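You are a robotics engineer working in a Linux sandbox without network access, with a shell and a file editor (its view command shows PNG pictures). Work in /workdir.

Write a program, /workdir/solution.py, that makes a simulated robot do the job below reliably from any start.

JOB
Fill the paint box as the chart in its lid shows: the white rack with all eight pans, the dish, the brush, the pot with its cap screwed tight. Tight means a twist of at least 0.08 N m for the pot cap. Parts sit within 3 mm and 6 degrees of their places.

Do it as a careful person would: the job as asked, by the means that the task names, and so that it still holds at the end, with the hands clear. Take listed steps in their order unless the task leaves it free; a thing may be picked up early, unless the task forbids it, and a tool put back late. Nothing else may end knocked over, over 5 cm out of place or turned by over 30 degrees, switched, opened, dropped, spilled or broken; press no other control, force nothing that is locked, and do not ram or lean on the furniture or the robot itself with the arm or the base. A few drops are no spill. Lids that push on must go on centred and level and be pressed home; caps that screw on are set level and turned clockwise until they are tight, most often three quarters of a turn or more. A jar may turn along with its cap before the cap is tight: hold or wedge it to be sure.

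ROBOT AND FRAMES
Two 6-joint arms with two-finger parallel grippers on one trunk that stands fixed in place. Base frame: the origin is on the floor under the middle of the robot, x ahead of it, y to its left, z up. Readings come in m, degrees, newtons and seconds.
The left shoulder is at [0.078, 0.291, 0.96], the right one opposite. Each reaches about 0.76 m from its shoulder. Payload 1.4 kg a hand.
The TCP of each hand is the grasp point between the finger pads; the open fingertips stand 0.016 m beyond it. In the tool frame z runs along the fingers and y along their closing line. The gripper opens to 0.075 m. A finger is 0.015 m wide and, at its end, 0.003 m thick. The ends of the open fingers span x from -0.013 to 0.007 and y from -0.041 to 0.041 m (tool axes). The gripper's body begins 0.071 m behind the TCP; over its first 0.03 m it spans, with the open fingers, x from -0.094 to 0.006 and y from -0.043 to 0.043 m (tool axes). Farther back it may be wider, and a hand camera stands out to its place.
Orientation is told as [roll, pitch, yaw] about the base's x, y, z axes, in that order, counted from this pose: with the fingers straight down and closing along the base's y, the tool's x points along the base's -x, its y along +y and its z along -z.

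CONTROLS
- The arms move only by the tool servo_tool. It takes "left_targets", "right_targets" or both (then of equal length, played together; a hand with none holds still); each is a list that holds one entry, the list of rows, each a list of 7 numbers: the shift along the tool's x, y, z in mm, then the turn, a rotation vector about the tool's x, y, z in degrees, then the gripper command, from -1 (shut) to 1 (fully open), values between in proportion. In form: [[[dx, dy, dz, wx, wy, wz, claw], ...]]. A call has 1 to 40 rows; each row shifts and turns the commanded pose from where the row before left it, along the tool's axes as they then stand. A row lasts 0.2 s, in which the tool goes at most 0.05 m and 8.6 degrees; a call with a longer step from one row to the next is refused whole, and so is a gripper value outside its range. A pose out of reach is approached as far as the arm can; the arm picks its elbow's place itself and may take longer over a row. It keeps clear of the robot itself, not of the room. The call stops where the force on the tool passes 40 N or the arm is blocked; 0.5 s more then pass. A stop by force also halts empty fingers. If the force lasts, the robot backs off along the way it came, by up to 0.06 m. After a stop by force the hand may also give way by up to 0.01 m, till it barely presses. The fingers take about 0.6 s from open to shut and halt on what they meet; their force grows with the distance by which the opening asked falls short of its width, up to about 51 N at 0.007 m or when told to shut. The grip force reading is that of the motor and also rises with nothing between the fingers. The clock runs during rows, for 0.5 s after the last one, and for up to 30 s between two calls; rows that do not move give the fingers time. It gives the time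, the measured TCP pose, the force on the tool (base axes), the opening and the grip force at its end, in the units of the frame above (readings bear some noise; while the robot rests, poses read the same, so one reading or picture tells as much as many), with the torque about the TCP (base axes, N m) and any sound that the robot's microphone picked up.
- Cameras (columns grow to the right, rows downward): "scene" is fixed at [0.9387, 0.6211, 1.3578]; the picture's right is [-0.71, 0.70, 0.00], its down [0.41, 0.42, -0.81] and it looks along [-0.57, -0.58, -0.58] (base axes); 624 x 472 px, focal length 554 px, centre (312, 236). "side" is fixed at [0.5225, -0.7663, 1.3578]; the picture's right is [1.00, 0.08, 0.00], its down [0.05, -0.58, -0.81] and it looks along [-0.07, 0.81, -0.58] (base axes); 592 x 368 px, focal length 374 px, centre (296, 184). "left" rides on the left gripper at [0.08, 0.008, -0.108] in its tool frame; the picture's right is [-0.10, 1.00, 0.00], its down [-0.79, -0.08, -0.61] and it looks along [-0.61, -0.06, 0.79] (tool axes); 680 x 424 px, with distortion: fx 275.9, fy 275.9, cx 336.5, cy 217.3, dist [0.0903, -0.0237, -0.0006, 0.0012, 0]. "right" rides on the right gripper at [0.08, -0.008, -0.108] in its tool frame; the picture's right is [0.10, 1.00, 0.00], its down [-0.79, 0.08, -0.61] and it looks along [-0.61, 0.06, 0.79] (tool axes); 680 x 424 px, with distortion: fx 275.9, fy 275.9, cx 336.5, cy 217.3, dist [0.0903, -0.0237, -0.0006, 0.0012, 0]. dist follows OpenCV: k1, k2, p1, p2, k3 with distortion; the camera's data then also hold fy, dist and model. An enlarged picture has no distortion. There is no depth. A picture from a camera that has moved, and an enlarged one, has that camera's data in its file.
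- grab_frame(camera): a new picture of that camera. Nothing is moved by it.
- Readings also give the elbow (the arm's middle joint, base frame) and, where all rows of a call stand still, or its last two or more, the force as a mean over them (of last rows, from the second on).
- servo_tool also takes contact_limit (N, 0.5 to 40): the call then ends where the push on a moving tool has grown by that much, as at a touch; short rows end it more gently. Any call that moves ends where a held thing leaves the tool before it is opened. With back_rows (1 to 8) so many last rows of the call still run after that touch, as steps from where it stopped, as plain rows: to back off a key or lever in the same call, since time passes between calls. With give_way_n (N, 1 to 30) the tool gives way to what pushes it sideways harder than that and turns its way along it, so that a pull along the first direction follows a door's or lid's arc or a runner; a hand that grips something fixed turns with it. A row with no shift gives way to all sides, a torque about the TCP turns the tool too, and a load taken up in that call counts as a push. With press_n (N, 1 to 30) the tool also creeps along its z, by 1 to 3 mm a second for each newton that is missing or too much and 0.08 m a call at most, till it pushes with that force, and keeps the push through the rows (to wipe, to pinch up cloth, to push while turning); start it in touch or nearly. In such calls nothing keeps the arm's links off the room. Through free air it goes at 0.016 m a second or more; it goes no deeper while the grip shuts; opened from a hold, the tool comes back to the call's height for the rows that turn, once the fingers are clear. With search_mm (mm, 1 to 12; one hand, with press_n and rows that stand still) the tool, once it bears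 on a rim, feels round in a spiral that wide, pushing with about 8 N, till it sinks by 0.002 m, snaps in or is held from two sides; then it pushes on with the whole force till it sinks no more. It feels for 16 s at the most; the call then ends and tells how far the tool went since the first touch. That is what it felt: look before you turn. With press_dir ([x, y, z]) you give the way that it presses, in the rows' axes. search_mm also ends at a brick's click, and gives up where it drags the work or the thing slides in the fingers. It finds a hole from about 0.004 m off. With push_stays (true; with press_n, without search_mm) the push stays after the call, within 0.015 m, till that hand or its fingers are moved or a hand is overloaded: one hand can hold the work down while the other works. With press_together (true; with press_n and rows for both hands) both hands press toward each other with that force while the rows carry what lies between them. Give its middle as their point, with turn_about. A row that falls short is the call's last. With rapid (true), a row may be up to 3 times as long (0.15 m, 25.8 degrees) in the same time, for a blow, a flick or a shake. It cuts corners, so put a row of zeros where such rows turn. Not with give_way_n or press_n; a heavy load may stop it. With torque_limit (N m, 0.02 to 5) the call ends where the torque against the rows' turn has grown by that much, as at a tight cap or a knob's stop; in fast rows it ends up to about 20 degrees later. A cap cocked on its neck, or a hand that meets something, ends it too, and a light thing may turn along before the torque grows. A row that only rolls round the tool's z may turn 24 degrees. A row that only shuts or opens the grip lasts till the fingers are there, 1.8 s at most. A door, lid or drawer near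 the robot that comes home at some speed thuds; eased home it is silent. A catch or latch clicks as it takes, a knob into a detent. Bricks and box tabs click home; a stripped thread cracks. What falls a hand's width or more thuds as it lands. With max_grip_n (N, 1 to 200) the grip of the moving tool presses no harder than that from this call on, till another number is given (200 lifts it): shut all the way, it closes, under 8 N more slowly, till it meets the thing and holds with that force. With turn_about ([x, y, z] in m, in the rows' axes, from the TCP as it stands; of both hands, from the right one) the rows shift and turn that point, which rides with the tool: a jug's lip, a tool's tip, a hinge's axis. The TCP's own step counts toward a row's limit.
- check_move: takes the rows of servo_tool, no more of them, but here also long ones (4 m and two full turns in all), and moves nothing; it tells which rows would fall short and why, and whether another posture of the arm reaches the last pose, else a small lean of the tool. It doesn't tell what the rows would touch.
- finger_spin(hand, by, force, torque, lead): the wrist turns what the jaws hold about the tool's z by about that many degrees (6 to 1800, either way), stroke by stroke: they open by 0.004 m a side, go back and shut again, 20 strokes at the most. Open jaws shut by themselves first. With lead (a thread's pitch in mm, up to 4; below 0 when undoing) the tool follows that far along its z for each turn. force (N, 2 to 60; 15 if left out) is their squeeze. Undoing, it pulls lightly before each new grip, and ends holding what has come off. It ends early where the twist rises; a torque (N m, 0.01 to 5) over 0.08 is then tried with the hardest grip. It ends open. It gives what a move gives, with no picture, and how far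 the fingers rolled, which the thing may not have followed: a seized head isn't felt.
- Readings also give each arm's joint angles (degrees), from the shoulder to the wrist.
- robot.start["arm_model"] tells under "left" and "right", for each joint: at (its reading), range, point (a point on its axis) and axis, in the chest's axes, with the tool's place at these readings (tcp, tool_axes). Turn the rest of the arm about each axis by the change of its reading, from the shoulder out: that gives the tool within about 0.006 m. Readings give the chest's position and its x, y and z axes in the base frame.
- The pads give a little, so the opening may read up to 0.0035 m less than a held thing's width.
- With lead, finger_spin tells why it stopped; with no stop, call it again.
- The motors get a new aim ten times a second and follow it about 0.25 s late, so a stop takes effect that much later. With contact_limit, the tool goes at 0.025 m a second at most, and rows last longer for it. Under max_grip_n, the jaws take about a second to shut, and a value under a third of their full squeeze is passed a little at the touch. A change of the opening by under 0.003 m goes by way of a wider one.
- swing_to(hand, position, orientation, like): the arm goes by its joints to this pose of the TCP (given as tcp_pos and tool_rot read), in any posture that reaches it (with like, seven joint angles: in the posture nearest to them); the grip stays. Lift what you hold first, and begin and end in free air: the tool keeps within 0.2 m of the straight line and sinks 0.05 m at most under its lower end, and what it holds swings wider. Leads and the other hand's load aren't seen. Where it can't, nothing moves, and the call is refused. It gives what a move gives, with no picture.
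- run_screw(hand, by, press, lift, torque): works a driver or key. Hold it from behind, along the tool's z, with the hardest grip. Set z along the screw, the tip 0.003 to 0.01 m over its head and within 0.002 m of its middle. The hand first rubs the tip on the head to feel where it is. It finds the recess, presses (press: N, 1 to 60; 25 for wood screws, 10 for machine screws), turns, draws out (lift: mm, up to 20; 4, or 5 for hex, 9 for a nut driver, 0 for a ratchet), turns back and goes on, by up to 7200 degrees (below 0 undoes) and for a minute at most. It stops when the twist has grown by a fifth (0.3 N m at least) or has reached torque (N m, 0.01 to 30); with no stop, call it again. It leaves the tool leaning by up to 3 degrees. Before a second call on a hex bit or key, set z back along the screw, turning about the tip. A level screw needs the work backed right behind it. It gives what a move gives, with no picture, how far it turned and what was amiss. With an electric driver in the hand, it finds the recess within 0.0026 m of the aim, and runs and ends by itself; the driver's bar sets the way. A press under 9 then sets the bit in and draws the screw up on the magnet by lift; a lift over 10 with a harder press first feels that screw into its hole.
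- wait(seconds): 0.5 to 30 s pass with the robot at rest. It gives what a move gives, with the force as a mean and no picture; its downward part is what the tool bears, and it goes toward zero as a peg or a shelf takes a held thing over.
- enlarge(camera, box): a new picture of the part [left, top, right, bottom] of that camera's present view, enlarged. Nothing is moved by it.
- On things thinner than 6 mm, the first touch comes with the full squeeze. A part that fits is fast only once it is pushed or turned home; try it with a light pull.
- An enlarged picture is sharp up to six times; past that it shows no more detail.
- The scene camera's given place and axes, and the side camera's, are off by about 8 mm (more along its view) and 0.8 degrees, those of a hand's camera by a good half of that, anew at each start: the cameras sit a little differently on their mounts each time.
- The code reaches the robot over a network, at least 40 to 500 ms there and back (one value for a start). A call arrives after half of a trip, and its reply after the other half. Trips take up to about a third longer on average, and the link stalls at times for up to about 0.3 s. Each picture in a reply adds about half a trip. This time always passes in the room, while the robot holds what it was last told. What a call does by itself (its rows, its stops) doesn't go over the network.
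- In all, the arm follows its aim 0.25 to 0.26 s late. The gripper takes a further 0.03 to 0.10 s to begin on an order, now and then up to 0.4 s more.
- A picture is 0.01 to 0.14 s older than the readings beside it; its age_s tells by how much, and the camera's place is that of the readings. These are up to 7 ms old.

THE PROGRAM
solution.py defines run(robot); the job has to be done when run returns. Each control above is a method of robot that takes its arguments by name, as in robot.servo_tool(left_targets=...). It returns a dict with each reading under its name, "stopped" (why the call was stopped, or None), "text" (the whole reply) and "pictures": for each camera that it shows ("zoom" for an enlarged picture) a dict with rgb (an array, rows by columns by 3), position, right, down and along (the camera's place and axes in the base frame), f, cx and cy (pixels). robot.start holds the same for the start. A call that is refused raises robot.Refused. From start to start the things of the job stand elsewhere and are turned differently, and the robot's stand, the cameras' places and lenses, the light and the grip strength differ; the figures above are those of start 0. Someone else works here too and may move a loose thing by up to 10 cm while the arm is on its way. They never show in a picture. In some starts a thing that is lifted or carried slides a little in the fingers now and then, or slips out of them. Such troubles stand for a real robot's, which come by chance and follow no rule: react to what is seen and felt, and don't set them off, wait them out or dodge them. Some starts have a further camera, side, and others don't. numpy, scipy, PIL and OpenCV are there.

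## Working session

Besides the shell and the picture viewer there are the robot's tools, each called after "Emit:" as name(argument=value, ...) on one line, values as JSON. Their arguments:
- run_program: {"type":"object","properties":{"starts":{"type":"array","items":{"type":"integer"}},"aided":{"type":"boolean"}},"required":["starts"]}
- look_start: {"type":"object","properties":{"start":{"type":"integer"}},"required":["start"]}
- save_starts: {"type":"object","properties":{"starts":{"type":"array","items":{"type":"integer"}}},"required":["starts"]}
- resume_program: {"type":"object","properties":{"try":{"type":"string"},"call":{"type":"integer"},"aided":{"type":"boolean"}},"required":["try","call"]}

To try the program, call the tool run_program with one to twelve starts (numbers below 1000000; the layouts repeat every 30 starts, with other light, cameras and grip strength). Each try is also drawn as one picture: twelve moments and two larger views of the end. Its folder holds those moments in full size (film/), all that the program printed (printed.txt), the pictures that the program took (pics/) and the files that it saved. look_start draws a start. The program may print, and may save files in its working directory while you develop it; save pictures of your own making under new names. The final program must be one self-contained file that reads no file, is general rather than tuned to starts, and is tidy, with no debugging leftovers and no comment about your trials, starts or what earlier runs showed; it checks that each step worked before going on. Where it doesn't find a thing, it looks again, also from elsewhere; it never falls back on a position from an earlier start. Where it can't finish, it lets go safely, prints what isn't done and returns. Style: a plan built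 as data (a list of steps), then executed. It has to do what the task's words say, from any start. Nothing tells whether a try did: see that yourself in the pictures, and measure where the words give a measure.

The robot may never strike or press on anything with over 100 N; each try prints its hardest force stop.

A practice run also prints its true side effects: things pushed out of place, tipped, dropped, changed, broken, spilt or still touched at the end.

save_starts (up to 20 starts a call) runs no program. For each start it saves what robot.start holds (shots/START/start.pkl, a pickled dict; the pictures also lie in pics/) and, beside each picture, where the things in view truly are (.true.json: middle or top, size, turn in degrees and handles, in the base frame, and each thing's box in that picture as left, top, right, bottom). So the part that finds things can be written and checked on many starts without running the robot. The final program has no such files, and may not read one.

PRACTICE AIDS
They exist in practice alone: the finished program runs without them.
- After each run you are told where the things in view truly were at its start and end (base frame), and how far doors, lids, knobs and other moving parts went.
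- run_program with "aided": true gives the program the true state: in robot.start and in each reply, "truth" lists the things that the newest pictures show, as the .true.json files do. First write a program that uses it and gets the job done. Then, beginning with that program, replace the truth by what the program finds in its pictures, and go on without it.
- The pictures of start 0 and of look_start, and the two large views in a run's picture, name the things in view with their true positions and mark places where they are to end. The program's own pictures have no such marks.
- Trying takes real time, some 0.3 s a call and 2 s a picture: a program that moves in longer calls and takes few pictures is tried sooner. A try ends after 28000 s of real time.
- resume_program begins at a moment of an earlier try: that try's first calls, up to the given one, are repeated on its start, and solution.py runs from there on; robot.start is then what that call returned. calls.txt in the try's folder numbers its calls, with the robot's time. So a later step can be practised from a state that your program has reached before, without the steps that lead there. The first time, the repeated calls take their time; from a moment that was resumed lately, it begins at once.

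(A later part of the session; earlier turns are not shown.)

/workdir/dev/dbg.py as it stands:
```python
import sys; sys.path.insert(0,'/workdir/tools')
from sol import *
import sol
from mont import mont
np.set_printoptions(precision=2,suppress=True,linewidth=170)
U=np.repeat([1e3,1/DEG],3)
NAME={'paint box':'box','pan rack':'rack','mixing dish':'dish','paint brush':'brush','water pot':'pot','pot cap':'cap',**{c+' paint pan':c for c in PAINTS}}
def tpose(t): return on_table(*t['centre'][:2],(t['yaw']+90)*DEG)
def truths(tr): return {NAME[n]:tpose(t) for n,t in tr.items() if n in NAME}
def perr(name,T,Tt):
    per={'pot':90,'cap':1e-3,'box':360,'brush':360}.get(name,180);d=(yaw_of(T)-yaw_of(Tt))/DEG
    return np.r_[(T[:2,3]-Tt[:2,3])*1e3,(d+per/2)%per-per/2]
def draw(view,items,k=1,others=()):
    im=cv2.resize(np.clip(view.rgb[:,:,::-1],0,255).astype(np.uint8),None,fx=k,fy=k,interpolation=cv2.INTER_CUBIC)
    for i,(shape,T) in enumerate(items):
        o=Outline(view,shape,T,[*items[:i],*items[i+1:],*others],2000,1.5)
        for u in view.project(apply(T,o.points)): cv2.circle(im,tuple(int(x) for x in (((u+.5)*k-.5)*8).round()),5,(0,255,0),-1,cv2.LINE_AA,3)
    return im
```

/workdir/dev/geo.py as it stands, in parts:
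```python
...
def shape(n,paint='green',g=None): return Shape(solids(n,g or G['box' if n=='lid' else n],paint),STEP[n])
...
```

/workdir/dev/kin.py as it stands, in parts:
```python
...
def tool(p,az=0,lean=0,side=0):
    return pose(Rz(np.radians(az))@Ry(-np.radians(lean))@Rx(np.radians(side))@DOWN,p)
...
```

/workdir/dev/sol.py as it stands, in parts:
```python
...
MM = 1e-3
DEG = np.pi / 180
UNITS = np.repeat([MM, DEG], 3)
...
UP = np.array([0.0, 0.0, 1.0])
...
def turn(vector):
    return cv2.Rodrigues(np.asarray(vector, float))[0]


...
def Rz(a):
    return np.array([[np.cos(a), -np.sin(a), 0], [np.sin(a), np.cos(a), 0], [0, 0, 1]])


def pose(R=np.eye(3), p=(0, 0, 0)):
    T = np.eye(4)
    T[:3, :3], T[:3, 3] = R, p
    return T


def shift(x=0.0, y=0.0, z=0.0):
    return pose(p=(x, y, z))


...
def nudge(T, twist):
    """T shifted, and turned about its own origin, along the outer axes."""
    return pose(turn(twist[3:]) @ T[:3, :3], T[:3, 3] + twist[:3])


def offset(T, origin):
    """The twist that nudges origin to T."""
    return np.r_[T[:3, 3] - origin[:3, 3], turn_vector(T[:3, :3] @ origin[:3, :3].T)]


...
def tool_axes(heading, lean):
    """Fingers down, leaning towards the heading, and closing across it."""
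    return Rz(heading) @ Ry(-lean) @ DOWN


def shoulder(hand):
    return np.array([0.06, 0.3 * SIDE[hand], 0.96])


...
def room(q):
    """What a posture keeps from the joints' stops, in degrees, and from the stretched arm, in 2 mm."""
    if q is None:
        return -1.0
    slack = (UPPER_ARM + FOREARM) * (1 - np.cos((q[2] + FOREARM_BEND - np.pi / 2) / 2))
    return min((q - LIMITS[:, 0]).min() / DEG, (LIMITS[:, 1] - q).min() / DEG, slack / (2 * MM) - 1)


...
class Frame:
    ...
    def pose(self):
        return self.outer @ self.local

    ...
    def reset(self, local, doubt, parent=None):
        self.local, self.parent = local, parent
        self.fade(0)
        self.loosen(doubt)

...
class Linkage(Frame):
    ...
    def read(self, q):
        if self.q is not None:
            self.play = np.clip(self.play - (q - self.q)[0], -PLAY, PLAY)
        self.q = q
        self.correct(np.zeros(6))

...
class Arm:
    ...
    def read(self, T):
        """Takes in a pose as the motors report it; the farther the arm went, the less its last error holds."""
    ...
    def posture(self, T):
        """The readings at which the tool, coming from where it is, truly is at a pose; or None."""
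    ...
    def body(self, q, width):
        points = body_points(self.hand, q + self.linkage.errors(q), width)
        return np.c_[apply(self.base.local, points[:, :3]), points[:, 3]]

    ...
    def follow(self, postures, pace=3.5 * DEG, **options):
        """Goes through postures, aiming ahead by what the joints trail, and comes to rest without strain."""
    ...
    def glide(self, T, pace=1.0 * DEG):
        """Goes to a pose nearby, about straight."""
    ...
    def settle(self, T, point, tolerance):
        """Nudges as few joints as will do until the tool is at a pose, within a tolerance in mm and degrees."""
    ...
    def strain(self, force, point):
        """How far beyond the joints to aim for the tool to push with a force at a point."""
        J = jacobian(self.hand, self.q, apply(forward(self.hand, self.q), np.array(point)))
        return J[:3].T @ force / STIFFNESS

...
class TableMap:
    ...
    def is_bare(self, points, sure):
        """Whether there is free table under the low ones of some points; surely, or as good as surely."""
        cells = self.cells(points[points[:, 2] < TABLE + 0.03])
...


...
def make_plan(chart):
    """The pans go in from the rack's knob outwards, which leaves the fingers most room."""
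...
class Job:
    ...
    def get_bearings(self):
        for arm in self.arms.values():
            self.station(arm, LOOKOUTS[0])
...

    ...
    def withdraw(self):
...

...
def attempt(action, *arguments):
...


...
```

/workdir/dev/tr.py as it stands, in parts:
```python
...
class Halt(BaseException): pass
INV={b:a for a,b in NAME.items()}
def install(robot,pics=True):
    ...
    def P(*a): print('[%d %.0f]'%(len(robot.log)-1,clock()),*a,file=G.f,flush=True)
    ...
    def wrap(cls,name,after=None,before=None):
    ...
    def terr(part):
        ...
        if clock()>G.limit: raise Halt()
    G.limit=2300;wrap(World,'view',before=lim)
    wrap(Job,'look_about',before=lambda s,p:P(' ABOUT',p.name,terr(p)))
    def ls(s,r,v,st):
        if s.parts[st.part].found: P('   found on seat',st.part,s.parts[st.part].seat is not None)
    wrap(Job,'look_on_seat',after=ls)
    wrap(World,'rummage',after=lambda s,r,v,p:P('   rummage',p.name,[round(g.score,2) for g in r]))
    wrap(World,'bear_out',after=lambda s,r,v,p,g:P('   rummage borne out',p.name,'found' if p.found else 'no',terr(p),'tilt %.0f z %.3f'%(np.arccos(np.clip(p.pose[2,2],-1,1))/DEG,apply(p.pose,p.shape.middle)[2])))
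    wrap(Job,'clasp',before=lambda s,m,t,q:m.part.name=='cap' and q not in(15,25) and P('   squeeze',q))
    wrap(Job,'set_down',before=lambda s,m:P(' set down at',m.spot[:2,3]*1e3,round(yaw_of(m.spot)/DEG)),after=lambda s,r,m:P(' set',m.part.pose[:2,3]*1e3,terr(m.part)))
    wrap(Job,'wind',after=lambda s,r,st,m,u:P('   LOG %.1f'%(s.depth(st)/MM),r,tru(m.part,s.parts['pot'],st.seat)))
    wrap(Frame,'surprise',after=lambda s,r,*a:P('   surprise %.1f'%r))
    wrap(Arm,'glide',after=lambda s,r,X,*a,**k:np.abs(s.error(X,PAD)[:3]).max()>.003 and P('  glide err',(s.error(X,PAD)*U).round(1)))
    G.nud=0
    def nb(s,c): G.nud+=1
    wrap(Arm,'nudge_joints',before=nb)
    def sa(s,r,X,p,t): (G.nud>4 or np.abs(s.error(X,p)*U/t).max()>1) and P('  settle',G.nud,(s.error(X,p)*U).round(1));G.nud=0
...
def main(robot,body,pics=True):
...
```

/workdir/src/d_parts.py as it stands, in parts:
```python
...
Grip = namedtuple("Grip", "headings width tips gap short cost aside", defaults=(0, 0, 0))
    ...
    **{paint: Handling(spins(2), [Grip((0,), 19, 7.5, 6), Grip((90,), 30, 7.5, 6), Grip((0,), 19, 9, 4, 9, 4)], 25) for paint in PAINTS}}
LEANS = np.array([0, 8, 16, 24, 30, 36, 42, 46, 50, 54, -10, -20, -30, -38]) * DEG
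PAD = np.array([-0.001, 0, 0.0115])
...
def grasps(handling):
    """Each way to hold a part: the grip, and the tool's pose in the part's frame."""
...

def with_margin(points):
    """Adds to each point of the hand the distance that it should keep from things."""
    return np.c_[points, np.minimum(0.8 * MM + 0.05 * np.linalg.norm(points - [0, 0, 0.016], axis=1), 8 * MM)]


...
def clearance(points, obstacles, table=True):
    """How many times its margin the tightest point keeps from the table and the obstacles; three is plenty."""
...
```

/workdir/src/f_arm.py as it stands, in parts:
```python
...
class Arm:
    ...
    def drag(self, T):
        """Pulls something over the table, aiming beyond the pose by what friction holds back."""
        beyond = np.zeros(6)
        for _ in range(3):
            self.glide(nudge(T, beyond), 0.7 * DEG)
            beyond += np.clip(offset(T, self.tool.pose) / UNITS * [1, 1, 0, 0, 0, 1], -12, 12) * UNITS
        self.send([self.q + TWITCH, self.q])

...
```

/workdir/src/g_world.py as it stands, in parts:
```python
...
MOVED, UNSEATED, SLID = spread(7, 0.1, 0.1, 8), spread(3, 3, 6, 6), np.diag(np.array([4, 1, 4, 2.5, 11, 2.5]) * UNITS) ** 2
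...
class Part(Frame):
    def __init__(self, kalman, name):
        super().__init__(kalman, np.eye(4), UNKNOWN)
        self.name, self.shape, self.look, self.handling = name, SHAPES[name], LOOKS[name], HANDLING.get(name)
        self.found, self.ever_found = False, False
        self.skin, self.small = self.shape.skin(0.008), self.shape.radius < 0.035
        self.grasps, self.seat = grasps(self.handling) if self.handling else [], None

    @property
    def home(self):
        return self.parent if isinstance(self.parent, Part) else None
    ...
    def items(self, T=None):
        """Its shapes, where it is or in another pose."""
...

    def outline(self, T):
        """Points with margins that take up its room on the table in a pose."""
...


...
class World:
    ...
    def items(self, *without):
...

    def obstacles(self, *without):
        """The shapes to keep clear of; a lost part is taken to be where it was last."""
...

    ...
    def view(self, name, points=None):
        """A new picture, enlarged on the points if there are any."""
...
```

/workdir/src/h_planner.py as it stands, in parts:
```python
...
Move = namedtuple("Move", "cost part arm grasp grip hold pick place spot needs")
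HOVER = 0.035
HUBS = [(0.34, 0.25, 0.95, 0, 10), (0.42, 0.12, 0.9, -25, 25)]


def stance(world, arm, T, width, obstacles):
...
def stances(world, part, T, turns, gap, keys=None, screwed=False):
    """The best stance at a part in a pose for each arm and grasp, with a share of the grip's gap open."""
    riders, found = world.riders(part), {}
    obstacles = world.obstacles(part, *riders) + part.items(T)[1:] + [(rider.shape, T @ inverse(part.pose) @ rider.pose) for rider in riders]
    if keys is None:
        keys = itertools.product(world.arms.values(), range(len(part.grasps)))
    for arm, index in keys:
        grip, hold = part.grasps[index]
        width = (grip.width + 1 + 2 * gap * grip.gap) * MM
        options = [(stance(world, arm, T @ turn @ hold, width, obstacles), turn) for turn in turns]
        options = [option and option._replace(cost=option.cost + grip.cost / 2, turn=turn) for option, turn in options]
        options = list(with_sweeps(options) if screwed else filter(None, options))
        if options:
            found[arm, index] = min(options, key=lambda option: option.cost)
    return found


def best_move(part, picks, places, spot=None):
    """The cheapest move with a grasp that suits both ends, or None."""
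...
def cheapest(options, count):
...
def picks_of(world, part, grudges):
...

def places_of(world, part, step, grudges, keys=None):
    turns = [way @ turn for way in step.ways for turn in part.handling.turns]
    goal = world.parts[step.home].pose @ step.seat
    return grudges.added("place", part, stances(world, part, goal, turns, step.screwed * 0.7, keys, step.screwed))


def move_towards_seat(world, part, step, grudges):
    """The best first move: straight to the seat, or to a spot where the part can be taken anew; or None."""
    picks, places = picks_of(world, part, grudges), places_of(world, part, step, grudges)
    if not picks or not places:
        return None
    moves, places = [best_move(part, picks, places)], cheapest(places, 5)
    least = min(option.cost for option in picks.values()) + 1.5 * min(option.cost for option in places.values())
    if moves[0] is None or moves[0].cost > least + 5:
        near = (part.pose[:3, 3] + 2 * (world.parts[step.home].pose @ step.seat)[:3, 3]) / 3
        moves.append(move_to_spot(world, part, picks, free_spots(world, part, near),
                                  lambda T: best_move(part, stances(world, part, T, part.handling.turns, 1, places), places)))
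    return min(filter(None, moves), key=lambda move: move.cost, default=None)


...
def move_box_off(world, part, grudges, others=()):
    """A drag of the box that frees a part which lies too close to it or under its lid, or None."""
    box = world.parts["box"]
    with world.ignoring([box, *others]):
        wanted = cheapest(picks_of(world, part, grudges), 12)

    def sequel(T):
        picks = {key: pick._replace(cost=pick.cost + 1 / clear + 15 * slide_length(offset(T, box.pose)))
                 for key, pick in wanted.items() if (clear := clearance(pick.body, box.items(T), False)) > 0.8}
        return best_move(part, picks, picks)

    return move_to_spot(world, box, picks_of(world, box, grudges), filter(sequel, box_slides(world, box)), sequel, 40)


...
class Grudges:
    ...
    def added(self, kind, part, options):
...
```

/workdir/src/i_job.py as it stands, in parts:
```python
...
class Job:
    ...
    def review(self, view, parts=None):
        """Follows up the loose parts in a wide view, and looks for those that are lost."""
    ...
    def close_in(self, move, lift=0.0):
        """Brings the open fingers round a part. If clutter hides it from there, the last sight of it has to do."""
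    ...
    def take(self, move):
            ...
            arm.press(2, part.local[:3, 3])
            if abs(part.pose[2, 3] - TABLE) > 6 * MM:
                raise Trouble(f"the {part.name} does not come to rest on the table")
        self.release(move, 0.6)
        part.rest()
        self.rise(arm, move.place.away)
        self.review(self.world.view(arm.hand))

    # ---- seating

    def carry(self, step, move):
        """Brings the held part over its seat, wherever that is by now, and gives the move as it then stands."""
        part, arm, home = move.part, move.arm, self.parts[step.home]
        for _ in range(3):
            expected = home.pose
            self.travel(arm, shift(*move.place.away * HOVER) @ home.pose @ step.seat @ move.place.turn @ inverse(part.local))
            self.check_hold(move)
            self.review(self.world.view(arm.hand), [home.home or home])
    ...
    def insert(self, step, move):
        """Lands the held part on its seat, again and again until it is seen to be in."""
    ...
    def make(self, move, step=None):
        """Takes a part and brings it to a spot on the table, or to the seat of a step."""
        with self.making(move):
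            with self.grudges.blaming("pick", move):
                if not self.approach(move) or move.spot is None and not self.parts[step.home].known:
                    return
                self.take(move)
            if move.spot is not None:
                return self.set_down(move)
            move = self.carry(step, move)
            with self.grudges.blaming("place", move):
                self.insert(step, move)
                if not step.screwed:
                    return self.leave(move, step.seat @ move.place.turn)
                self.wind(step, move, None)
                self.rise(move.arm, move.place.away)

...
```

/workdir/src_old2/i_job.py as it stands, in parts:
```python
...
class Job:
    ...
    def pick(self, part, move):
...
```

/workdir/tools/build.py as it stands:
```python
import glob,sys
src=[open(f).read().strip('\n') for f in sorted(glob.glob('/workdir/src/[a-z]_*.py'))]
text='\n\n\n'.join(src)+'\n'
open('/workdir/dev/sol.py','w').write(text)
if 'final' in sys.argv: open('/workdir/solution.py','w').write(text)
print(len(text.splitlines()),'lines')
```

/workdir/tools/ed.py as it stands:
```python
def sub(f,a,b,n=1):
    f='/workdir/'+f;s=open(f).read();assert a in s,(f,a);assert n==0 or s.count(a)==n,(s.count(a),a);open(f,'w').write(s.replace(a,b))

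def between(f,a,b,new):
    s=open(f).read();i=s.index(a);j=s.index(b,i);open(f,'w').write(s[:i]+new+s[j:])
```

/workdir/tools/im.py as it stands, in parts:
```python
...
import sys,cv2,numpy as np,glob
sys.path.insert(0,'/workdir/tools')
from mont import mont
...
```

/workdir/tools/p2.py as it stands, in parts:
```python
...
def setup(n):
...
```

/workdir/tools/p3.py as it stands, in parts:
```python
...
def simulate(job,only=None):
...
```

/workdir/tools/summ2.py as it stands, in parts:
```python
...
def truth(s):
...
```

```bash
cd /workdir; cat > /tmp/e.py <<'E'
import sys; sys.path.insert(0,'/workdir/tools')
from ed import *
f='src/d_parts.py'
sub(f,'''def with_margin(points):''','''def rakes(shape, symmetry):
    """Each way to lay the shut fingertips over a part's far edge. On its side, the hand can lean and reach farther."""
    found = []
    for heading in np.arange(0, 360 / symmetry, 15) * DEG:
        line = shape.points[np.abs(shape.points @ Rz(heading)[:, 1]) < 1.5 * MM]
        edge = line[(line @ Rz(heading) @ [0.35, 0, 1]).argmax()]
        for lean, side in itertools.product(np.array([50, 56, 62, 68]) * DEG, (-1, 1)):
            found.append((RAKE, pose(tool_axes(heading, lean) @ Rz(side * np.pi / 2), edge) @ shift(0.002, side * 0.004, -0.009)))
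    return found


def with_margin(points):''')
sub(f,'''LEANS = np''','''RAKE = Grip((), 0, 0, 0)
LEANS = np''')
f='src/g_world.py'
sub(f,'''        self.grasps, self.seat = grasps(self.handling) if self.handling else [], None
''','''        self.grasps, self.seat = grasps(self.handling) if self.handling else [], None
        if self.small or name == "dish":
            self.grasps += rakes(self.shape, len(self.handling.turns))
''')
f='src/h_planner.py'
sub(f,'''        keys = itertools.product(world.arms.values(), range(len(part.grasps)))
''','''        keys = [(arm, index) for arm in world.arms.values() for index, (grip, _) in enumerate(part.grasps) if grip is not RAKE]
''')
sub(f,'''def places_of(''','''def rakes_of(world, part, grudges):
    """For a far part: the stances that draw it nearer, each with the room for its whole way, and where it gets to."""
    arm = world.arms["left" if part.pose[1, 3] > 0 else "right"]
    inward = (shoulder(arm.hand) - part.pose[:3, 3]) * [1, 1, 0]
    spot, found = shift(*RAKING * inward / np.linalg.norm(inward)) @ part.pose, {}
    if np.linalg.norm(inward) > FAR and clearance(part.outline(spot), world.obstacles(part)) > 0.3:
        keys = [(arm, index) for index, (grip, _) in enumerate(part.grasps) if grip is RAKE]
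        for key, first in stances(world, part, part.pose, part.handling.turns, 0, keys).items():
            if first.away is UP and (last := stances(world, part, spot, [first.turn], 0, [key]).get(key)):
                found[key] = first._replace(body=np.vstack([first.body, last.body, part.outline(spot)]))
    return grudges.added("pick", part, found), spot


def places_of(''')
sub(f,'''HOVER = 0.035
''','''HOVER = 0.035
# From how far off its shoulder a hand may rake a part nearer, and by how much.
FAR, RAKING = 0.62, 0.06
''')
sub(f,'''    if not picks or not places:
        return None
''','''    if places and not picks:
        picks, spot = rakes_of(world, part, grudges)
        return best_move(part, picks, picks, spot)
    if not places:
        return None
''')
sub(f,'''        wanted = cheapest(picks_of(world, part, grudges), 12)''','''        wanted = cheapest(picks_of(world, part, grudges) or rakes_of(world, part, grudges)[0], 12)''')
f='src/i_job.py'
sub(f,'''    # ---- seating
''','''    def rake(self, move):
        """Presses the shut fingertips on a part's far edge and draws it to its spot."""
        part, arm, hold = move.part, move.arm, move.pick.turn @ move.hold
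        self.close_in(move, 7 * MM)
        arm.settle(shift(z=6 * MM) @ part.pose @ hold, PAD, (1.5, 1.5, 2, 3, 3, 3))
        way = offset(move.spot, part.pose)[:3]
        for shares in ([0], [0.17, 0.33, 0.5], [0.67, 0.83, 1]):
            postures = [arm.posture(shift(*way * share) @ part.pose @ hold) for share in shares]
            arm.follow([q + arm.strain(-3 * UP, PAD) for q in postures], 0.7 * DEG)
        arm.glide(shift(*way + HOVER * UP) @ part.pose @ hold)
        part.reset(shift(*way) @ part.pose, MOVED)
        self.review(self.world.view(arm.hand))

    # ---- seating
''')
sub(f,'''                self.take(move)
''','''                if move.grip is RAKE:
                    return self.rake(move)
                self.take(move)
''')
E
python /tmp/e.py; python tools/build.py; cat > /tmp/l.py <<'E'
import sys; sys.path.insert(0,'/workdir/dev');sys.path.insert(0,'/workdir/tools')
from p3 import *
for n,name in[(5,'pot'),(3,'cap'),(7,'black'),(12,'dish'),(1,'pot'),(13,'black'),(12,'yellow'),(18,'cap')]:
    job,tr=setup(n);w=job.world;p=job.parts[name];t0=time.time()
    r,spot=rakes_of(w,p,job.grudges);m=best_move(p,r,r,spot)
    print(n,name,p.pose[:2,3],len(r),'%.1fs'%(time.time()-t0))
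    if m:
        X=p.pose@m.pick.turn@m.hold;q=m.arm.posture(X);b=m.arm.body(q,0)
        print('   cost %.1f lean %.0f room %.1f'%(m.pick.cost,np.arccos(-X[2,2])/DEG,room(q)),(q/DEG).round(),'self clear',clearance(b,p.items(),False))
job,tr=setup(1);print(simulate(job)[-300:])
E
python /tmp/l.py
```

```text
2234 lines
5 pot [ 0.73 -0.35] 0 0.0s
3 cap [ 0.69 -0.33] 0 0.0s
7 black [0.57 0.15] 0 0.0s
12 dish [ 0.76 -0.35] 0 0.0s
1 pot [ 0.78 -0.25] 0 0.0s
13 black [0.71 0.25] 24 0.2s
   cost 6.4 lean 50 room 25.7 [  7.  65.  73.  -8.  87. -92.] self clear -0.7068945207767925
12 yellow [0.69 0.19] 0 0.0s
18 cap [ 0.7  -0.41] 4 0.1s
   cost 6.9 lean 50 room 15.1 [-18.  74.  54.   5.  71.  73.] self clear 0.8283117503752474
 pin:l19/42(18) pur:l19/42(10) red:l19/30(10) blu:l19/30(8) ora:l19/30(10) gre:l19/36(8) yel:l19/30(10) bla:l19/36(8) rac:l11/30(16)@0.48,-0.00 rac:r11/36(9) dis:r46/30(7) bru:r12/8(5) box:r7/24(26)@0.55,-0.05[-45.  30.  10.] pot:r0/-62(15)@0.72,-0.26 pot:r40/46(11) cap:r37/30s75(9)
```

```bash
cd /workdir; python - <<'E'
s=open('/workdir/dev/tr.py').read()
s=s.replace("    wrap(Job,'clasp'","    wrap(Job,'rake',before=lambda s,m:P(' RAKE',m.part.name,robot.truth[INV[m.part.name]]['centre'] if INV[m.part.name] in robot.truth else ''),after=lambda s,r,m:P(' set raked',m.part.found,m.part.pose[:2,3]*1e3,robot.truth[INV[m.part.name]]['centre'] if INV[m.part.name] in robot.truth else '',terr(m.part)))\n    wrap(Job,'clasp'",1)
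open('/workdir/dev/tr.py','w').write(s)
E
cat > solution.py <<'E'
import sys; sys.path.insert(0,'/workdir/dev')
from tr import *
def body(robot,G):
    sol.ATTEMPTS=3;G.limit=700
    job=Job(robot);job.get_bearings();G.plan=job.plan=make_plan(PAINTS);S={s.part:s for s in job.plan};w=job.world
    n=int(os.getcwd().split('start')[-1])%30 if 'start' in os.getcwd() else -1
    bx=job.parts['box'].pose[:2,3]
    n=min({1:(.595,-.08),5:(.606,-.106),13:(.503,.023),18:(.545,-.18)}.items(),key=lambda e:np.linalg.norm(bx-e[1]))[0]
    def force(name):
        p=job.parts[name];r,spot=rakes_of(w,p,job.grudges);m=best_move(p,r,r,spot)
        if m: sol.attempt(job.make,m)
        else: G.P('no rake')
    if n==1:
        sol.attempt(job.put,S['dish']);sol.attempt(job.put,S['pot'])
    if n==5:
        sol.attempt(job.put,S['dish']);force('pot')
    if n==13: force('black')
    if n==18: force('cap')
    job.withdraw()
def run(robot): main(robot,body)
E
```

```text
(no output)
```

Emit:
run_program(starts=[1,5,13,18], aided=true)

```text
start 1: the program ran to its end; ended at 251 s after 113 calls; force stops 0; side effects: none; picture: runs/025_start1/film.png
truly, at the start (base frame, m): paint box middle [0.595, -0.08, 0.773], turned -90.0 degrees; pan rack middle [0.636, 0.203, 0.774], turned -90.0 degrees; yellow paint pan middle [0.567, 0.309, 0.768], turned -144.0 degrees; orange paint pan middle [0.516, 0.126, 0.768], turned -23.0 degrees; red paint pan middle [0.554, 0.26, 0.768], turned -115.0 degrees; pink paint pan middle [0.475, 0.04, 0.768], turned -119.0 degrees; purple paint pan middle [0.468, 0.092, 0.768], turned 75.0 degrees; blue paint pan middle [0.487, 0.257, 0.768], turned 6.0 degrees; green paint pan middle [0.574, 0.192, 0.768], turned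 -50.0 degrees; black paint pan middle [0.464, -0.025, 0.768], turned -85.0 degrees; mixing dish middle [0.645, -0.356, 0.768], turned -102.0 degrees; water pot middle [0.783, -0.251, 0.774], turned -87.0 degrees; paint brush middle [0.51, -0.32, 0.766], turned -93.0 degrees; pot cap middle [0.585, -0.25, 0.766], turned 76.0 degrees; gold star middle [0.54, -0.49, 0.782], turned -91.0 degrees; paint box lid middle [0.708, -0.08, 0.836], turned to 110.0 degrees (shut 0.0, open 110.0)
truly, at the end (base frame, m): paint box middle [0.583, -0.05, 0.773], turned -91.0 degrees; pan rack middle [0.636, 0.203, 0.774], turned -90.0 degrees; yellow paint pan middle [0.567, 0.309, 0.768], turned -144.0 degrees; orange paint pan middle [0.516, 0.126, 0.768], turned -23.0 degrees; red paint pan middle [0.554, 0.26, 0.768], turned -115.0 degrees; pink paint pan middle [0.475, 0.04, 0.768], turned -119.0 degrees; purple paint pan middle [0.468, 0.092, 0.768], turned 75.0 degrees; blue paint pan middle [0.487, 0.257, 0.768], turned 6.0 degrees; green paint pan middle [0.574, 0.192, 0.768], turned -50.0 degrees; black paint pan middle [0.464, -0.025, 0.768], turned -85.0 degrees; mixing dish middle [0.575, -0.081, 0.776], turned -91.0 degrees; water pot middle [0.564, 0.035, 0.782], turned -91.0 degrees; paint brush middle [0.51, -0.32, 0.766], turned -93.0 degrees; pot cap middle [0.585, -0.25, 0.766], turned 76.0 degrees; gold star middle [0.54, -0.49, 0.782], turned -91.0 degrees; cross beam middle [0.51, -0.635, 0.765], turned -86.0 degrees
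truly, parts that move: paint box lid turns from 0 (shut) to 110 (open) degrees: 110 at the start, 110 to 110 on the way, 110 at the end

start 5: the program ran to its end; ended at 188 s after 77 calls; force stops 0; side effects: none; picture: runs/025_start5/film.png
truly, at the start (base frame, m): paint box middle [0.606, -0.106, 0.773], turned -90.0 degrees; pan rack middle [0.636, 0.227, 0.774], turned -83.0 degrees; yellow paint pan middle [0.481, 0.233, 0.768], turned -65.0 degrees; orange paint pan middle [0.493, 0.095, 0.768], turned -159.0 degrees; red paint pan middle [0.553, 0.264, 0.768], turned 176.0 degrees; pink paint pan middle [0.48, -0.088, 0.768], turned 97.0 degrees; purple paint pan middle [0.503, -0.035, 0.768], turned 108.0 degrees; blue paint pan middle [0.505, 0.314, 0.768], turned 175.0 degrees; green paint pan middle [0.448, 0.135, 0.768], turned -29.0 degrees; black paint pan middle [0.547, 0.183, 0.768], turned 150.0 degrees; mixing dish middle [0.606, -0.343, 0.768], turned -7.0 degrees; water pot middle [0.729, -0.351, 0.774], turned 73.0 degrees; paint brush middle [0.515, -0.304, 0.766], turned -89.0 degrees; pot cap middle [0.467, -0.298, 0.766], turned -79.0 degrees; gold star middle [0.54, -0.49, 0.782], turned -91.0 degrees; cross beam middle [0.51, -0.635, 0.765], turned -86.0 degrees
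truly, at the end (base frame, m): paint box middle [0.606, -0.106, 0.773], turned -90.0 degrees; pan rack middle [0.636, 0.227, 0.774], turned -83.0 degrees; yellow paint pan middle [0.481, 0.233, 0.768], turned -65.0 degrees; orange paint pan middle [0.493, 0.095, 0.768], turned -159.0 degrees; red paint pan middle [0.553, 0.264, 0.768], turned 176.0 degrees; pink paint pan middle [0.48, -0.088, 0.768], turned 97.0 degrees; purple paint pan middle [0.503, -0.035, 0.768], turned 108.0 degrees; blue paint pan middle [0.505, 0.314, 0.768], turned 175.0 degrees; green paint pan middle [0.448, 0.135, 0.768], turned -29.0 degrees; black paint pan middle [0.547, 0.183, 0.768], turned 150.0 degrees; mixing dish middle [0.598, -0.136, 0.776], turned 90.0 degrees; water pot middle [0.67, -0.348, 0.774], turned 73.0 degrees; paint brush middle [0.515, -0.304, 0.766], turned -89.0 degrees; pot cap middle [0.467, -0.298, 0.766], turned -79.0 degrees; gold star middle [0.54, -0.49, 0.782], turned -91.0 degrees; cross beam middle [0.51, -0.635, 0.765], turned -86.0 degrees
truly, parts that move: paint box lid turns from 0 (shut) to 110 (open) degrees: 110 at the start, 110 to 110 on the way, 110 at the end

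start 13: the program ran to its end; ended at 83 s after 38 calls; force stops 0; side effects: none; picture: runs/025_start13/film.png
truly, at the start (base frame, m): paint box middle [0.503, 0.023, 0.773], turned -91.0 degrees; pan rack middle [0.521, 0.335, 0.774], turned -87.0 degrees; yellow paint pan middle [0.405, 0.316, 0.768], turned 44.0 degrees; orange paint pan middle [0.436, 0.194, 0.768], turned 27.0 degrees; red paint pan middle [0.444, 0.399, 0.768], turned -173.0 degrees; pink paint pan middle [0.343, 0.117, 0.768], turned -18.0 degrees; purple paint pan middle [0.364, 0.17, 0.768], turned 136.0 degrees; blue paint pan middle [0.458, 0.335, 0.768], turned 23.0 degrees; green paint pan middle [0.442, 0.247, 0.768], turned -156.0 degrees; black paint pan middle [0.709, 0.252, 0.768], turned 4.0 degrees; mixing dish middle [0.596, -0.2, 0.768], turned -13.0 degrees; water pot middle [0.357, -0.234, 0.774], turned -155.0 degrees; paint brush middle [0.453, -0.254, 0.766], turned -106.0 degrees; pot cap middle [0.365, -0.102, 0.766], turned 29.0 degrees; folded glasses middle [0.628, 0.22, 0.781], turned -86.0 degrees; paint box lid middle [0.615, 0.022, 0.836], turned to 110.0 degrees (shut 0.0, open 110.0)
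truly, at the end (base frame, m): paint box middle [0.503, 0.023, 0.773], turned -91.0 degrees; pan rack middle [0.521, 0.335, 0.774], turned -87.0 degrees; yellow paint pan middle [0.405, 0.316, 0.768], turned 44.0 degrees; orange paint pan middle [0.436, 0.194, 0.768], turned 27.0 degrees; red paint pan middle [0.444, 0.399, 0.768], turned -173.0 degrees; pink paint pan middle [0.343, 0.117, 0.768], turned -18.0 degrees; purple paint pan middle [0.364, 0.17, 0.768], turned 136.0 degrees; blue paint pan middle [0.458, 0.335, 0.768], turned 23.0 degrees; green paint pan middle [0.442, 0.247, 0.768], turned -156.0 degrees; black paint pan middle [0.654, 0.252, 0.768], turned 9.0 degrees; mixing dish middle [0.596, -0.2, 0.768], turned -13.0 degrees; water pot middle [0.357, -0.234, 0.774], turned -155.0 degrees; paint brush middle [0.453, -0.254, 0.766], turned -106.0 degrees; pot cap middle [0.365, -0.102, 0.766], turned 29.0 degrees; gold star middle [0.44, -0.39, 0.782], turned -91.0 degrees; cross beam middle [0.41, -0.535, 0.765], turned -86.0 degrees
truly, parts that move: paint box lid turns from 0 (shut) to 110 (open) degrees: 110 at the start, 110 to 110 on the way, 110 at the end

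start 18: the program ran to its end; ended at 71 s after 27 calls; force stops 0; side effects: none; picture: runs/025_start18/film.png
truly, at the start (base frame, m): paint box middle [0.545, -0.18, 0.773], turned -90.0 degrees; pan rack middle [0.573, 0.11, 0.774], turned -71.0 degrees; yellow paint pan middle [0.464, 0.043, 0.768], turned 18.0 degrees; orange paint pan middle [0.433, -0.258, 0.768], turned 40.0 degrees; red paint pan middle [0.412, -0.019, 0.768], turned -22.0 degrees; pink paint pan middle [0.435, -0.144, 0.768], turned -172.0 degrees; purple paint pan middle [0.479, 0.116, 0.768], turned -129.0 degrees; blue paint pan middle [0.45, 0.215, 0.768], turned 172.0 degrees; green paint pan middle [0.426, 0.133, 0.768], turned 36.0 degrees; black paint pan middle [0.433, -0.077, 0.768], turned -96.0 degrees; mixing dish middle [0.544, -0.392, 0.768], turned -81.0 degrees; water pot middle [0.641, -0.354, 0.774], turned -11.0 degrees; paint brush middle [0.46, -0.436, 0.766], turned -83.0 degrees; pot cap middle [0.699, -0.415, 0.766], turned 82.0 degrees; paint box lid middle [0.657, -0.18, 0.836], turned to 110.0 degrees (shut 0.0, open 110.0); gold star middle [0.49, -0.59, 0.782], turned -91.0 degrees
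truly, at the end (base frame, m): paint box middle [0.545, -0.18, 0.773], turned -90.0 degrees; pan rack middle [0.573, 0.11, 0.774], turned -71.0 degrees; yellow paint pan middle [0.464, 0.043, 0.768], turned 18.0 degrees; orange paint pan middle [0.433, -0.258, 0.768], turned 40.0 degrees; red paint pan middle [0.412, -0.019, 0.768], turned -22.0 degrees; pink paint pan middle [0.435, -0.144, 0.768], turned -172.0 degrees; purple paint pan middle [0.479, 0.116, 0.768], turned -129.0 degrees; blue paint pan middle [0.45, 0.215, 0.768], turned 172.0 degrees; green paint pan middle [0.426, 0.133, 0.768], turned 36.0 degrees; black paint pan middle [0.433, -0.077, 0.768], turned -96.0 degrees; mixing dish middle [0.544, -0.392, 0.768], turned -81.0 degrees; water pot middle [0.641, -0.354, 0.774], turned -11.0 degrees; paint brush middle [0.46, -0.436, 0.766], turned -83.0 degrees; pot cap middle [0.646, -0.403, 0.766], turned 85.0 degrees; gold star middle [0.49, -0.59, 0.782], turned -91.0 degrees; cross beam middle [0.46, -0.735, 0.765], turned -86.0 degrees
truly, parts that move: paint box lid turns from 0 (shut) to 110 (open) degrees: 110 at the start, 110 to 110 on the way, 110 at the end
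```

```bash
cd /workdir; sed -n '/PICK box/,$p' runs/025_start1/trace.txt | grep -v surprise | cut -c1-150 | head -40; for s in 5 13 18; do sed -n '/w 0 lean/,$p' runs/025_start$s/trace.txt | cut -c1-150 | head -12; done; ls runs/025_start1/dbg | tail -22 | tr '\n' ' '
```

```text
[53 113] PICK box right w 6.7 lean 24 cost 2.2 2.2 spot q [10. 56. 67. 34. 93.  9.]
[55 118]  approached True err [ 6.6 -5.4  0.4] z 0.773 tilt 0
[60 126]  held w 6.4 in hand [-0.15 -0.01 -0.58 -0.05  0.16  0.02]
[60 126]  set down at [586.84 -55.36] 0
[61 129]   glide err [-6.2 18.6 -1.6  2.2  0.9  2.3]
[62 132]   glide err [-9.6 21.9 -1.3  1.9  1.5  3.7]
[63 135]   glide err [-9.7 18.9 -1.3  1.7  1.5  3.7]
[67 140]  set [589.35 -54.42] err [ 6.3 -4.4  0.5] z 0.773 tilt 0
[67 140] PICK pot right w 0 lean 68 cost 8.7 8.7 spot q [  -0.   84.   44.  -11.   58. -105.]
[70 154]  approached True err [ 8.  -3.3  0.8] z 0.774 tilt 0
[70 154]  RAKE pot [0.783, -0.251, 0.774]
[78 180]   glide err [ 1.4 -1.4  4.2  0.  -0.4 -0.1]
[79 180]  set raked True [ 731.77 -257.35] [0.723, -0.253, 0.774] err [ 8.8 -4.4  0.2] z 0.774 tilt 0
[79 180] PICK pot right w 29 lean 46 cost 6.5 5.1  q [ 4. 72. 42. 20. 90.  1.]
[82 194]  approached True err [ 8.  -5.1  0.1] z 0.774 tilt 0
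[93 212]   settle 8 [-1.   0.2 -0.9 -0.4  0.1 -0.9]
[95 216]  held w 27.8 in hand [ 1.52  0.01 -0.03  0.08  0.13  0.02]
[98 223]   sight [-2.5  4.8 34.   0.1 -0.4 -0.2] q [0.67, 0.73] true [-3.6  4.6 33.9] yaw -1 tilt 0
[101 228]   sight [ 0.4 -3.6  8.9 -0.3  0.3 -0.5] q [0.63, 0.8] true [-0.4 -4.4  8.9] yaw -1 tilt 1
[108 241]   press moved [ 0.3 -0.   0.4 -0.1 -0.1  0.1] F [2.3, 1.9, 6.9]
[109 241]   sight [ 1.   0.2 -0.3 -0.  -0.8 -0.6] q [0.64, 0.78] true [ 0.5 -0.3 -0.1] yaw 0 tilt 0
[112 245]  SEAT pot q0.88 c1.00 s0.95 [-0.   0.1 -0.  -0.  -0.1  0. ] true [ 0.5 -0.3 -0.1] yaw 0 tilt 0
[113 251] cpu 36
[65 146] PICK pot right w 0 lean 50 cost 5.0 5.0 spot q [ -0.  67.  64.  -3.  93. -89.]
[68 158]  approached True err [-3.4  0.8 -0.6] z 0.774 tilt 0
[68 158]  RAKE pot [0.729, -0.351, 0.774]
[69 161]   glide err [ 1.   0.   3.6 -0.1 -0.4 -0. ]
[75 180]   glide err [ 1.6  1.9  3.8 -0.1 -0.5  0.1]
[76 180]  set raked True [ 666.45 -347.4 ] [0.67, -0.348, 0.774] err [-3.5  0.6 -0.6] z 0.774 tilt 0
[77 188] cpu 25
[26 45] PICK black left w 0 lean -50 cost 6.5 6.5 spot q [  7.  62.  76. -10.  87. -93.]
[29 56]  approached True err [-4.   1.  -0.1] z 0.768 tilt 0
[29 56]  RAKE black [0.709, 0.252, 0.768]
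[36 74]   glide err [ 0.5 -1.3  3.2 -0.  -0.3 -0.1]
[37 74]  set raked True [648.09 254.49] [0.654, 0.252, 0.768] err [-5.9  2.5 -0.7] z 0.768 tilt 0
[38 83] cpu 16
[15 30] PICK cap right w 0 lean 56 cost 7.5 7.5 spot q [-19.  76.  52.   2.  62.  67.]
[18 42]  approached True err [3.7 8.  0. ] z 0.766 tilt 0
[18 42]  RAKE cap [0.699, -0.415, 0.766]
[25 64]   glide err [ 1.7 -2.1  4.7 -0.2 -0.6 -0. ]
[26 64]  set raked True [ 645.82 -397.23] [0.646, -0.403, 0.766] err [-0.2  5.8  0. ] z 0.766 tilt 0
[27 71] cpu 11
0028.jpg 0029.jpg 0032.jpg 0035.jpg 0040.jpg 0041.jpg 0044.jpg 0050.jpg 0053.jpg 0055.jpg 0058.jpg 0067.jpg 0070.jpg 0073.jpg 0079.jpg 0082.jpg 0085.jpg 0097.jpg 0098.jpg 0101.jpg 0109.jpg 0112.jpg 
```

```bash
cd /workdir; cat > /tmp/e.py <<'E'
import sys; sys.path.insert(0,'/workdir/tools')
from ed import *
f='src/h_planner.py'
sub(f,'''    if places and not picks:
        picks, spot = rakes_of(world, part, grudges)
        return best_move(part, picks, picks, spot)
    if not places:
        return None
''','''    if places and all(pick.cost > AWKWARD for pick in picks.values()):
        drawn, spot = rakes_of(world, part, grudges)
        if drawn and (not picks or world.table.is_bare(part.outline(spot), False)):
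            return best_move(part, drawn, drawn, spot)
    if not picks or not places:
        return None
''')
sub(f,'''"""The best first move: straight to the seat, or to a spot where the part can be taken anew; or None."""''','''"""The best first move: straight to the seat, or to a spot where the part can be taken better; or None."""''')
sub(f,'''# From how far off its shoulder a hand may rake a part nearer, and by how much.
FAR, RAKING = 0.62, 0.06
''','''# A part that lies this far from the shoulder, and whose grasps cost this much, is first raked nearer by this much.
FAR, AWKWARD, RAKING = 0.62, 10, 0.06
''')
f='src/f_arm.py'
sub(f,'''        for _ in range(3):
            self.glide(nudge(T, beyond), 0.7 * DEG)
            beyond += np.clip(offset(T, self.tool.pose) / UNITS * [1, 1, 0, 0, 0, 1], -12, 12) * UNITS
''','''        for _ in range(5):
            self.glide(nudge(T, beyond), 0.7 * DEG)
            left = offset(T, self.tool.pose) / UNITS * [1, 1, 0, 0, 0, 1]
            if np.abs(left).max() < 2.5:
                break
            beyond += np.clip(left, -12, 12) * UNITS
''')
E
python /tmp/e.py; python tools/build.py final; python -c "import solution"; (python tools/p3.py 1 5 12 7 > /tmp/p3a.txt &  python tools/p3.py 13 18 3 0 > /tmp/p3b.txt; wait); cat /tmp/p3a.txt /tmp/p3b.txt | cut -c1-420
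```

```text
2238 lines
1  pin:l19/42(18) pur:l19/42(10) red:l19/30(10) blu:l19/30(8) ora:l19/30(10) gre:l19/36(8) yel:l19/30(10) bla:l19/36(8) rac:l11/30(16)@0.48,-0.00 rac:r11/36(9) dis:r46/30(7) bru:r12/8(5) box:r7/24(26)@0.55,-0.05[-45.  30.  10.] pot:r0/-62(15)@0.72,-0.26 pot:r40/46(11) cap:r37/30s75(9) 12s
5  pin:l19/42(18) pur:l19/36(10) red:l19/24(10) blu:l19/30(8) ora:l19/24(9) gre:l19/36(9) yel:l19/24(9) bla:l19/36(9) rac:l11/30(16)@0.47,-0.00 rac:r11/36(9) dis:r36/24(10)@0.48,-0.21 dis:r46/24(6) bru:r12/8(5) pot:r40/50(12) cap:r37/36s75(10) 8s
12  pin:l19/42(17) pur:l19/36(10) red:l19/24(9) blu:l19/30(7) ora:l19/24(10) gre:l19/30(9) yel:l30/42(16)@0.48,0.18 yel:l19/24(9) bla:l19/36(8) rac:l11/30(15)@0.47,-0.03 rac:r11/36(9) dis:r36/46(19) bru:r12/8(5) pot:r40/36(8) cap:r37/36s75(11) 8s
7  pin:l19/42(19) pur:l19/36(10) red:l19/30(10) blu:l19/30(7) ora:l19/30(10) gre:l19/46(13) yel:l19/30(10) bla:l30/16(12)@0.48,0.18 bla:l19/36(8) rac:l11/30(19)@0.50,0.12 rac:r11/46(13) dis:r46/36(8) bru:r12/8(5) pot:l40/36(9) cap:l37/42s75(12) 10s
13  pin:l30/0(4) pur:l30/0(4) red:l30/0(4) blu:l30/0(4) ora:l19/8(4) gre:l30/0(4) yel:l19/8(4) bla:l30/42(11) rac:l11/24(7) dis:r36/24(6) bru:r12/8(4) pot:l40/36(8) cap:l37/16s120(6) 13s
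18  pin:l30/42(10) pur:l30/30(8) red:l30/16(5) blu:l30/36(8) ora:r19/8(8)@0.42,-0.03 ora:l30/16(5) gre:l19/36(9) yel:l30/8(5) bla:l30/42(11) rac:r11/46(11) dis:r46/16(4) bru:r12/0(4) pot:r29/30(10) cap:r37/42s120(11) 10s
3  pin:l19/42(17) pur:l19/42(9) red:l19/24(7) blu:l19/24(5) ora:l19/24(7) gre:l19/24(6) yel:l19/24(8) bla:l19/24(6) rac:l11/46(12) dis:r46/16(5) bru:r12/8(4) pot:r40/30(7) cap:r37/42s90(11) 7s
0  pin:l30/-10(9) pur:l30/0(7) red:l19/16(5) blu:l19/16(7) ora:l19/16(5) gre:l19/16(7) yel:l19/24(5) bla:l30/0(7) rac:l11/42(11) dis:r46/24(6) bru:r12/0(4) box:r7/16(21)@0.51,0.00[-45.  30.  10.] pot:r29/46(13) cap:r37/30s105(8) 13s
```

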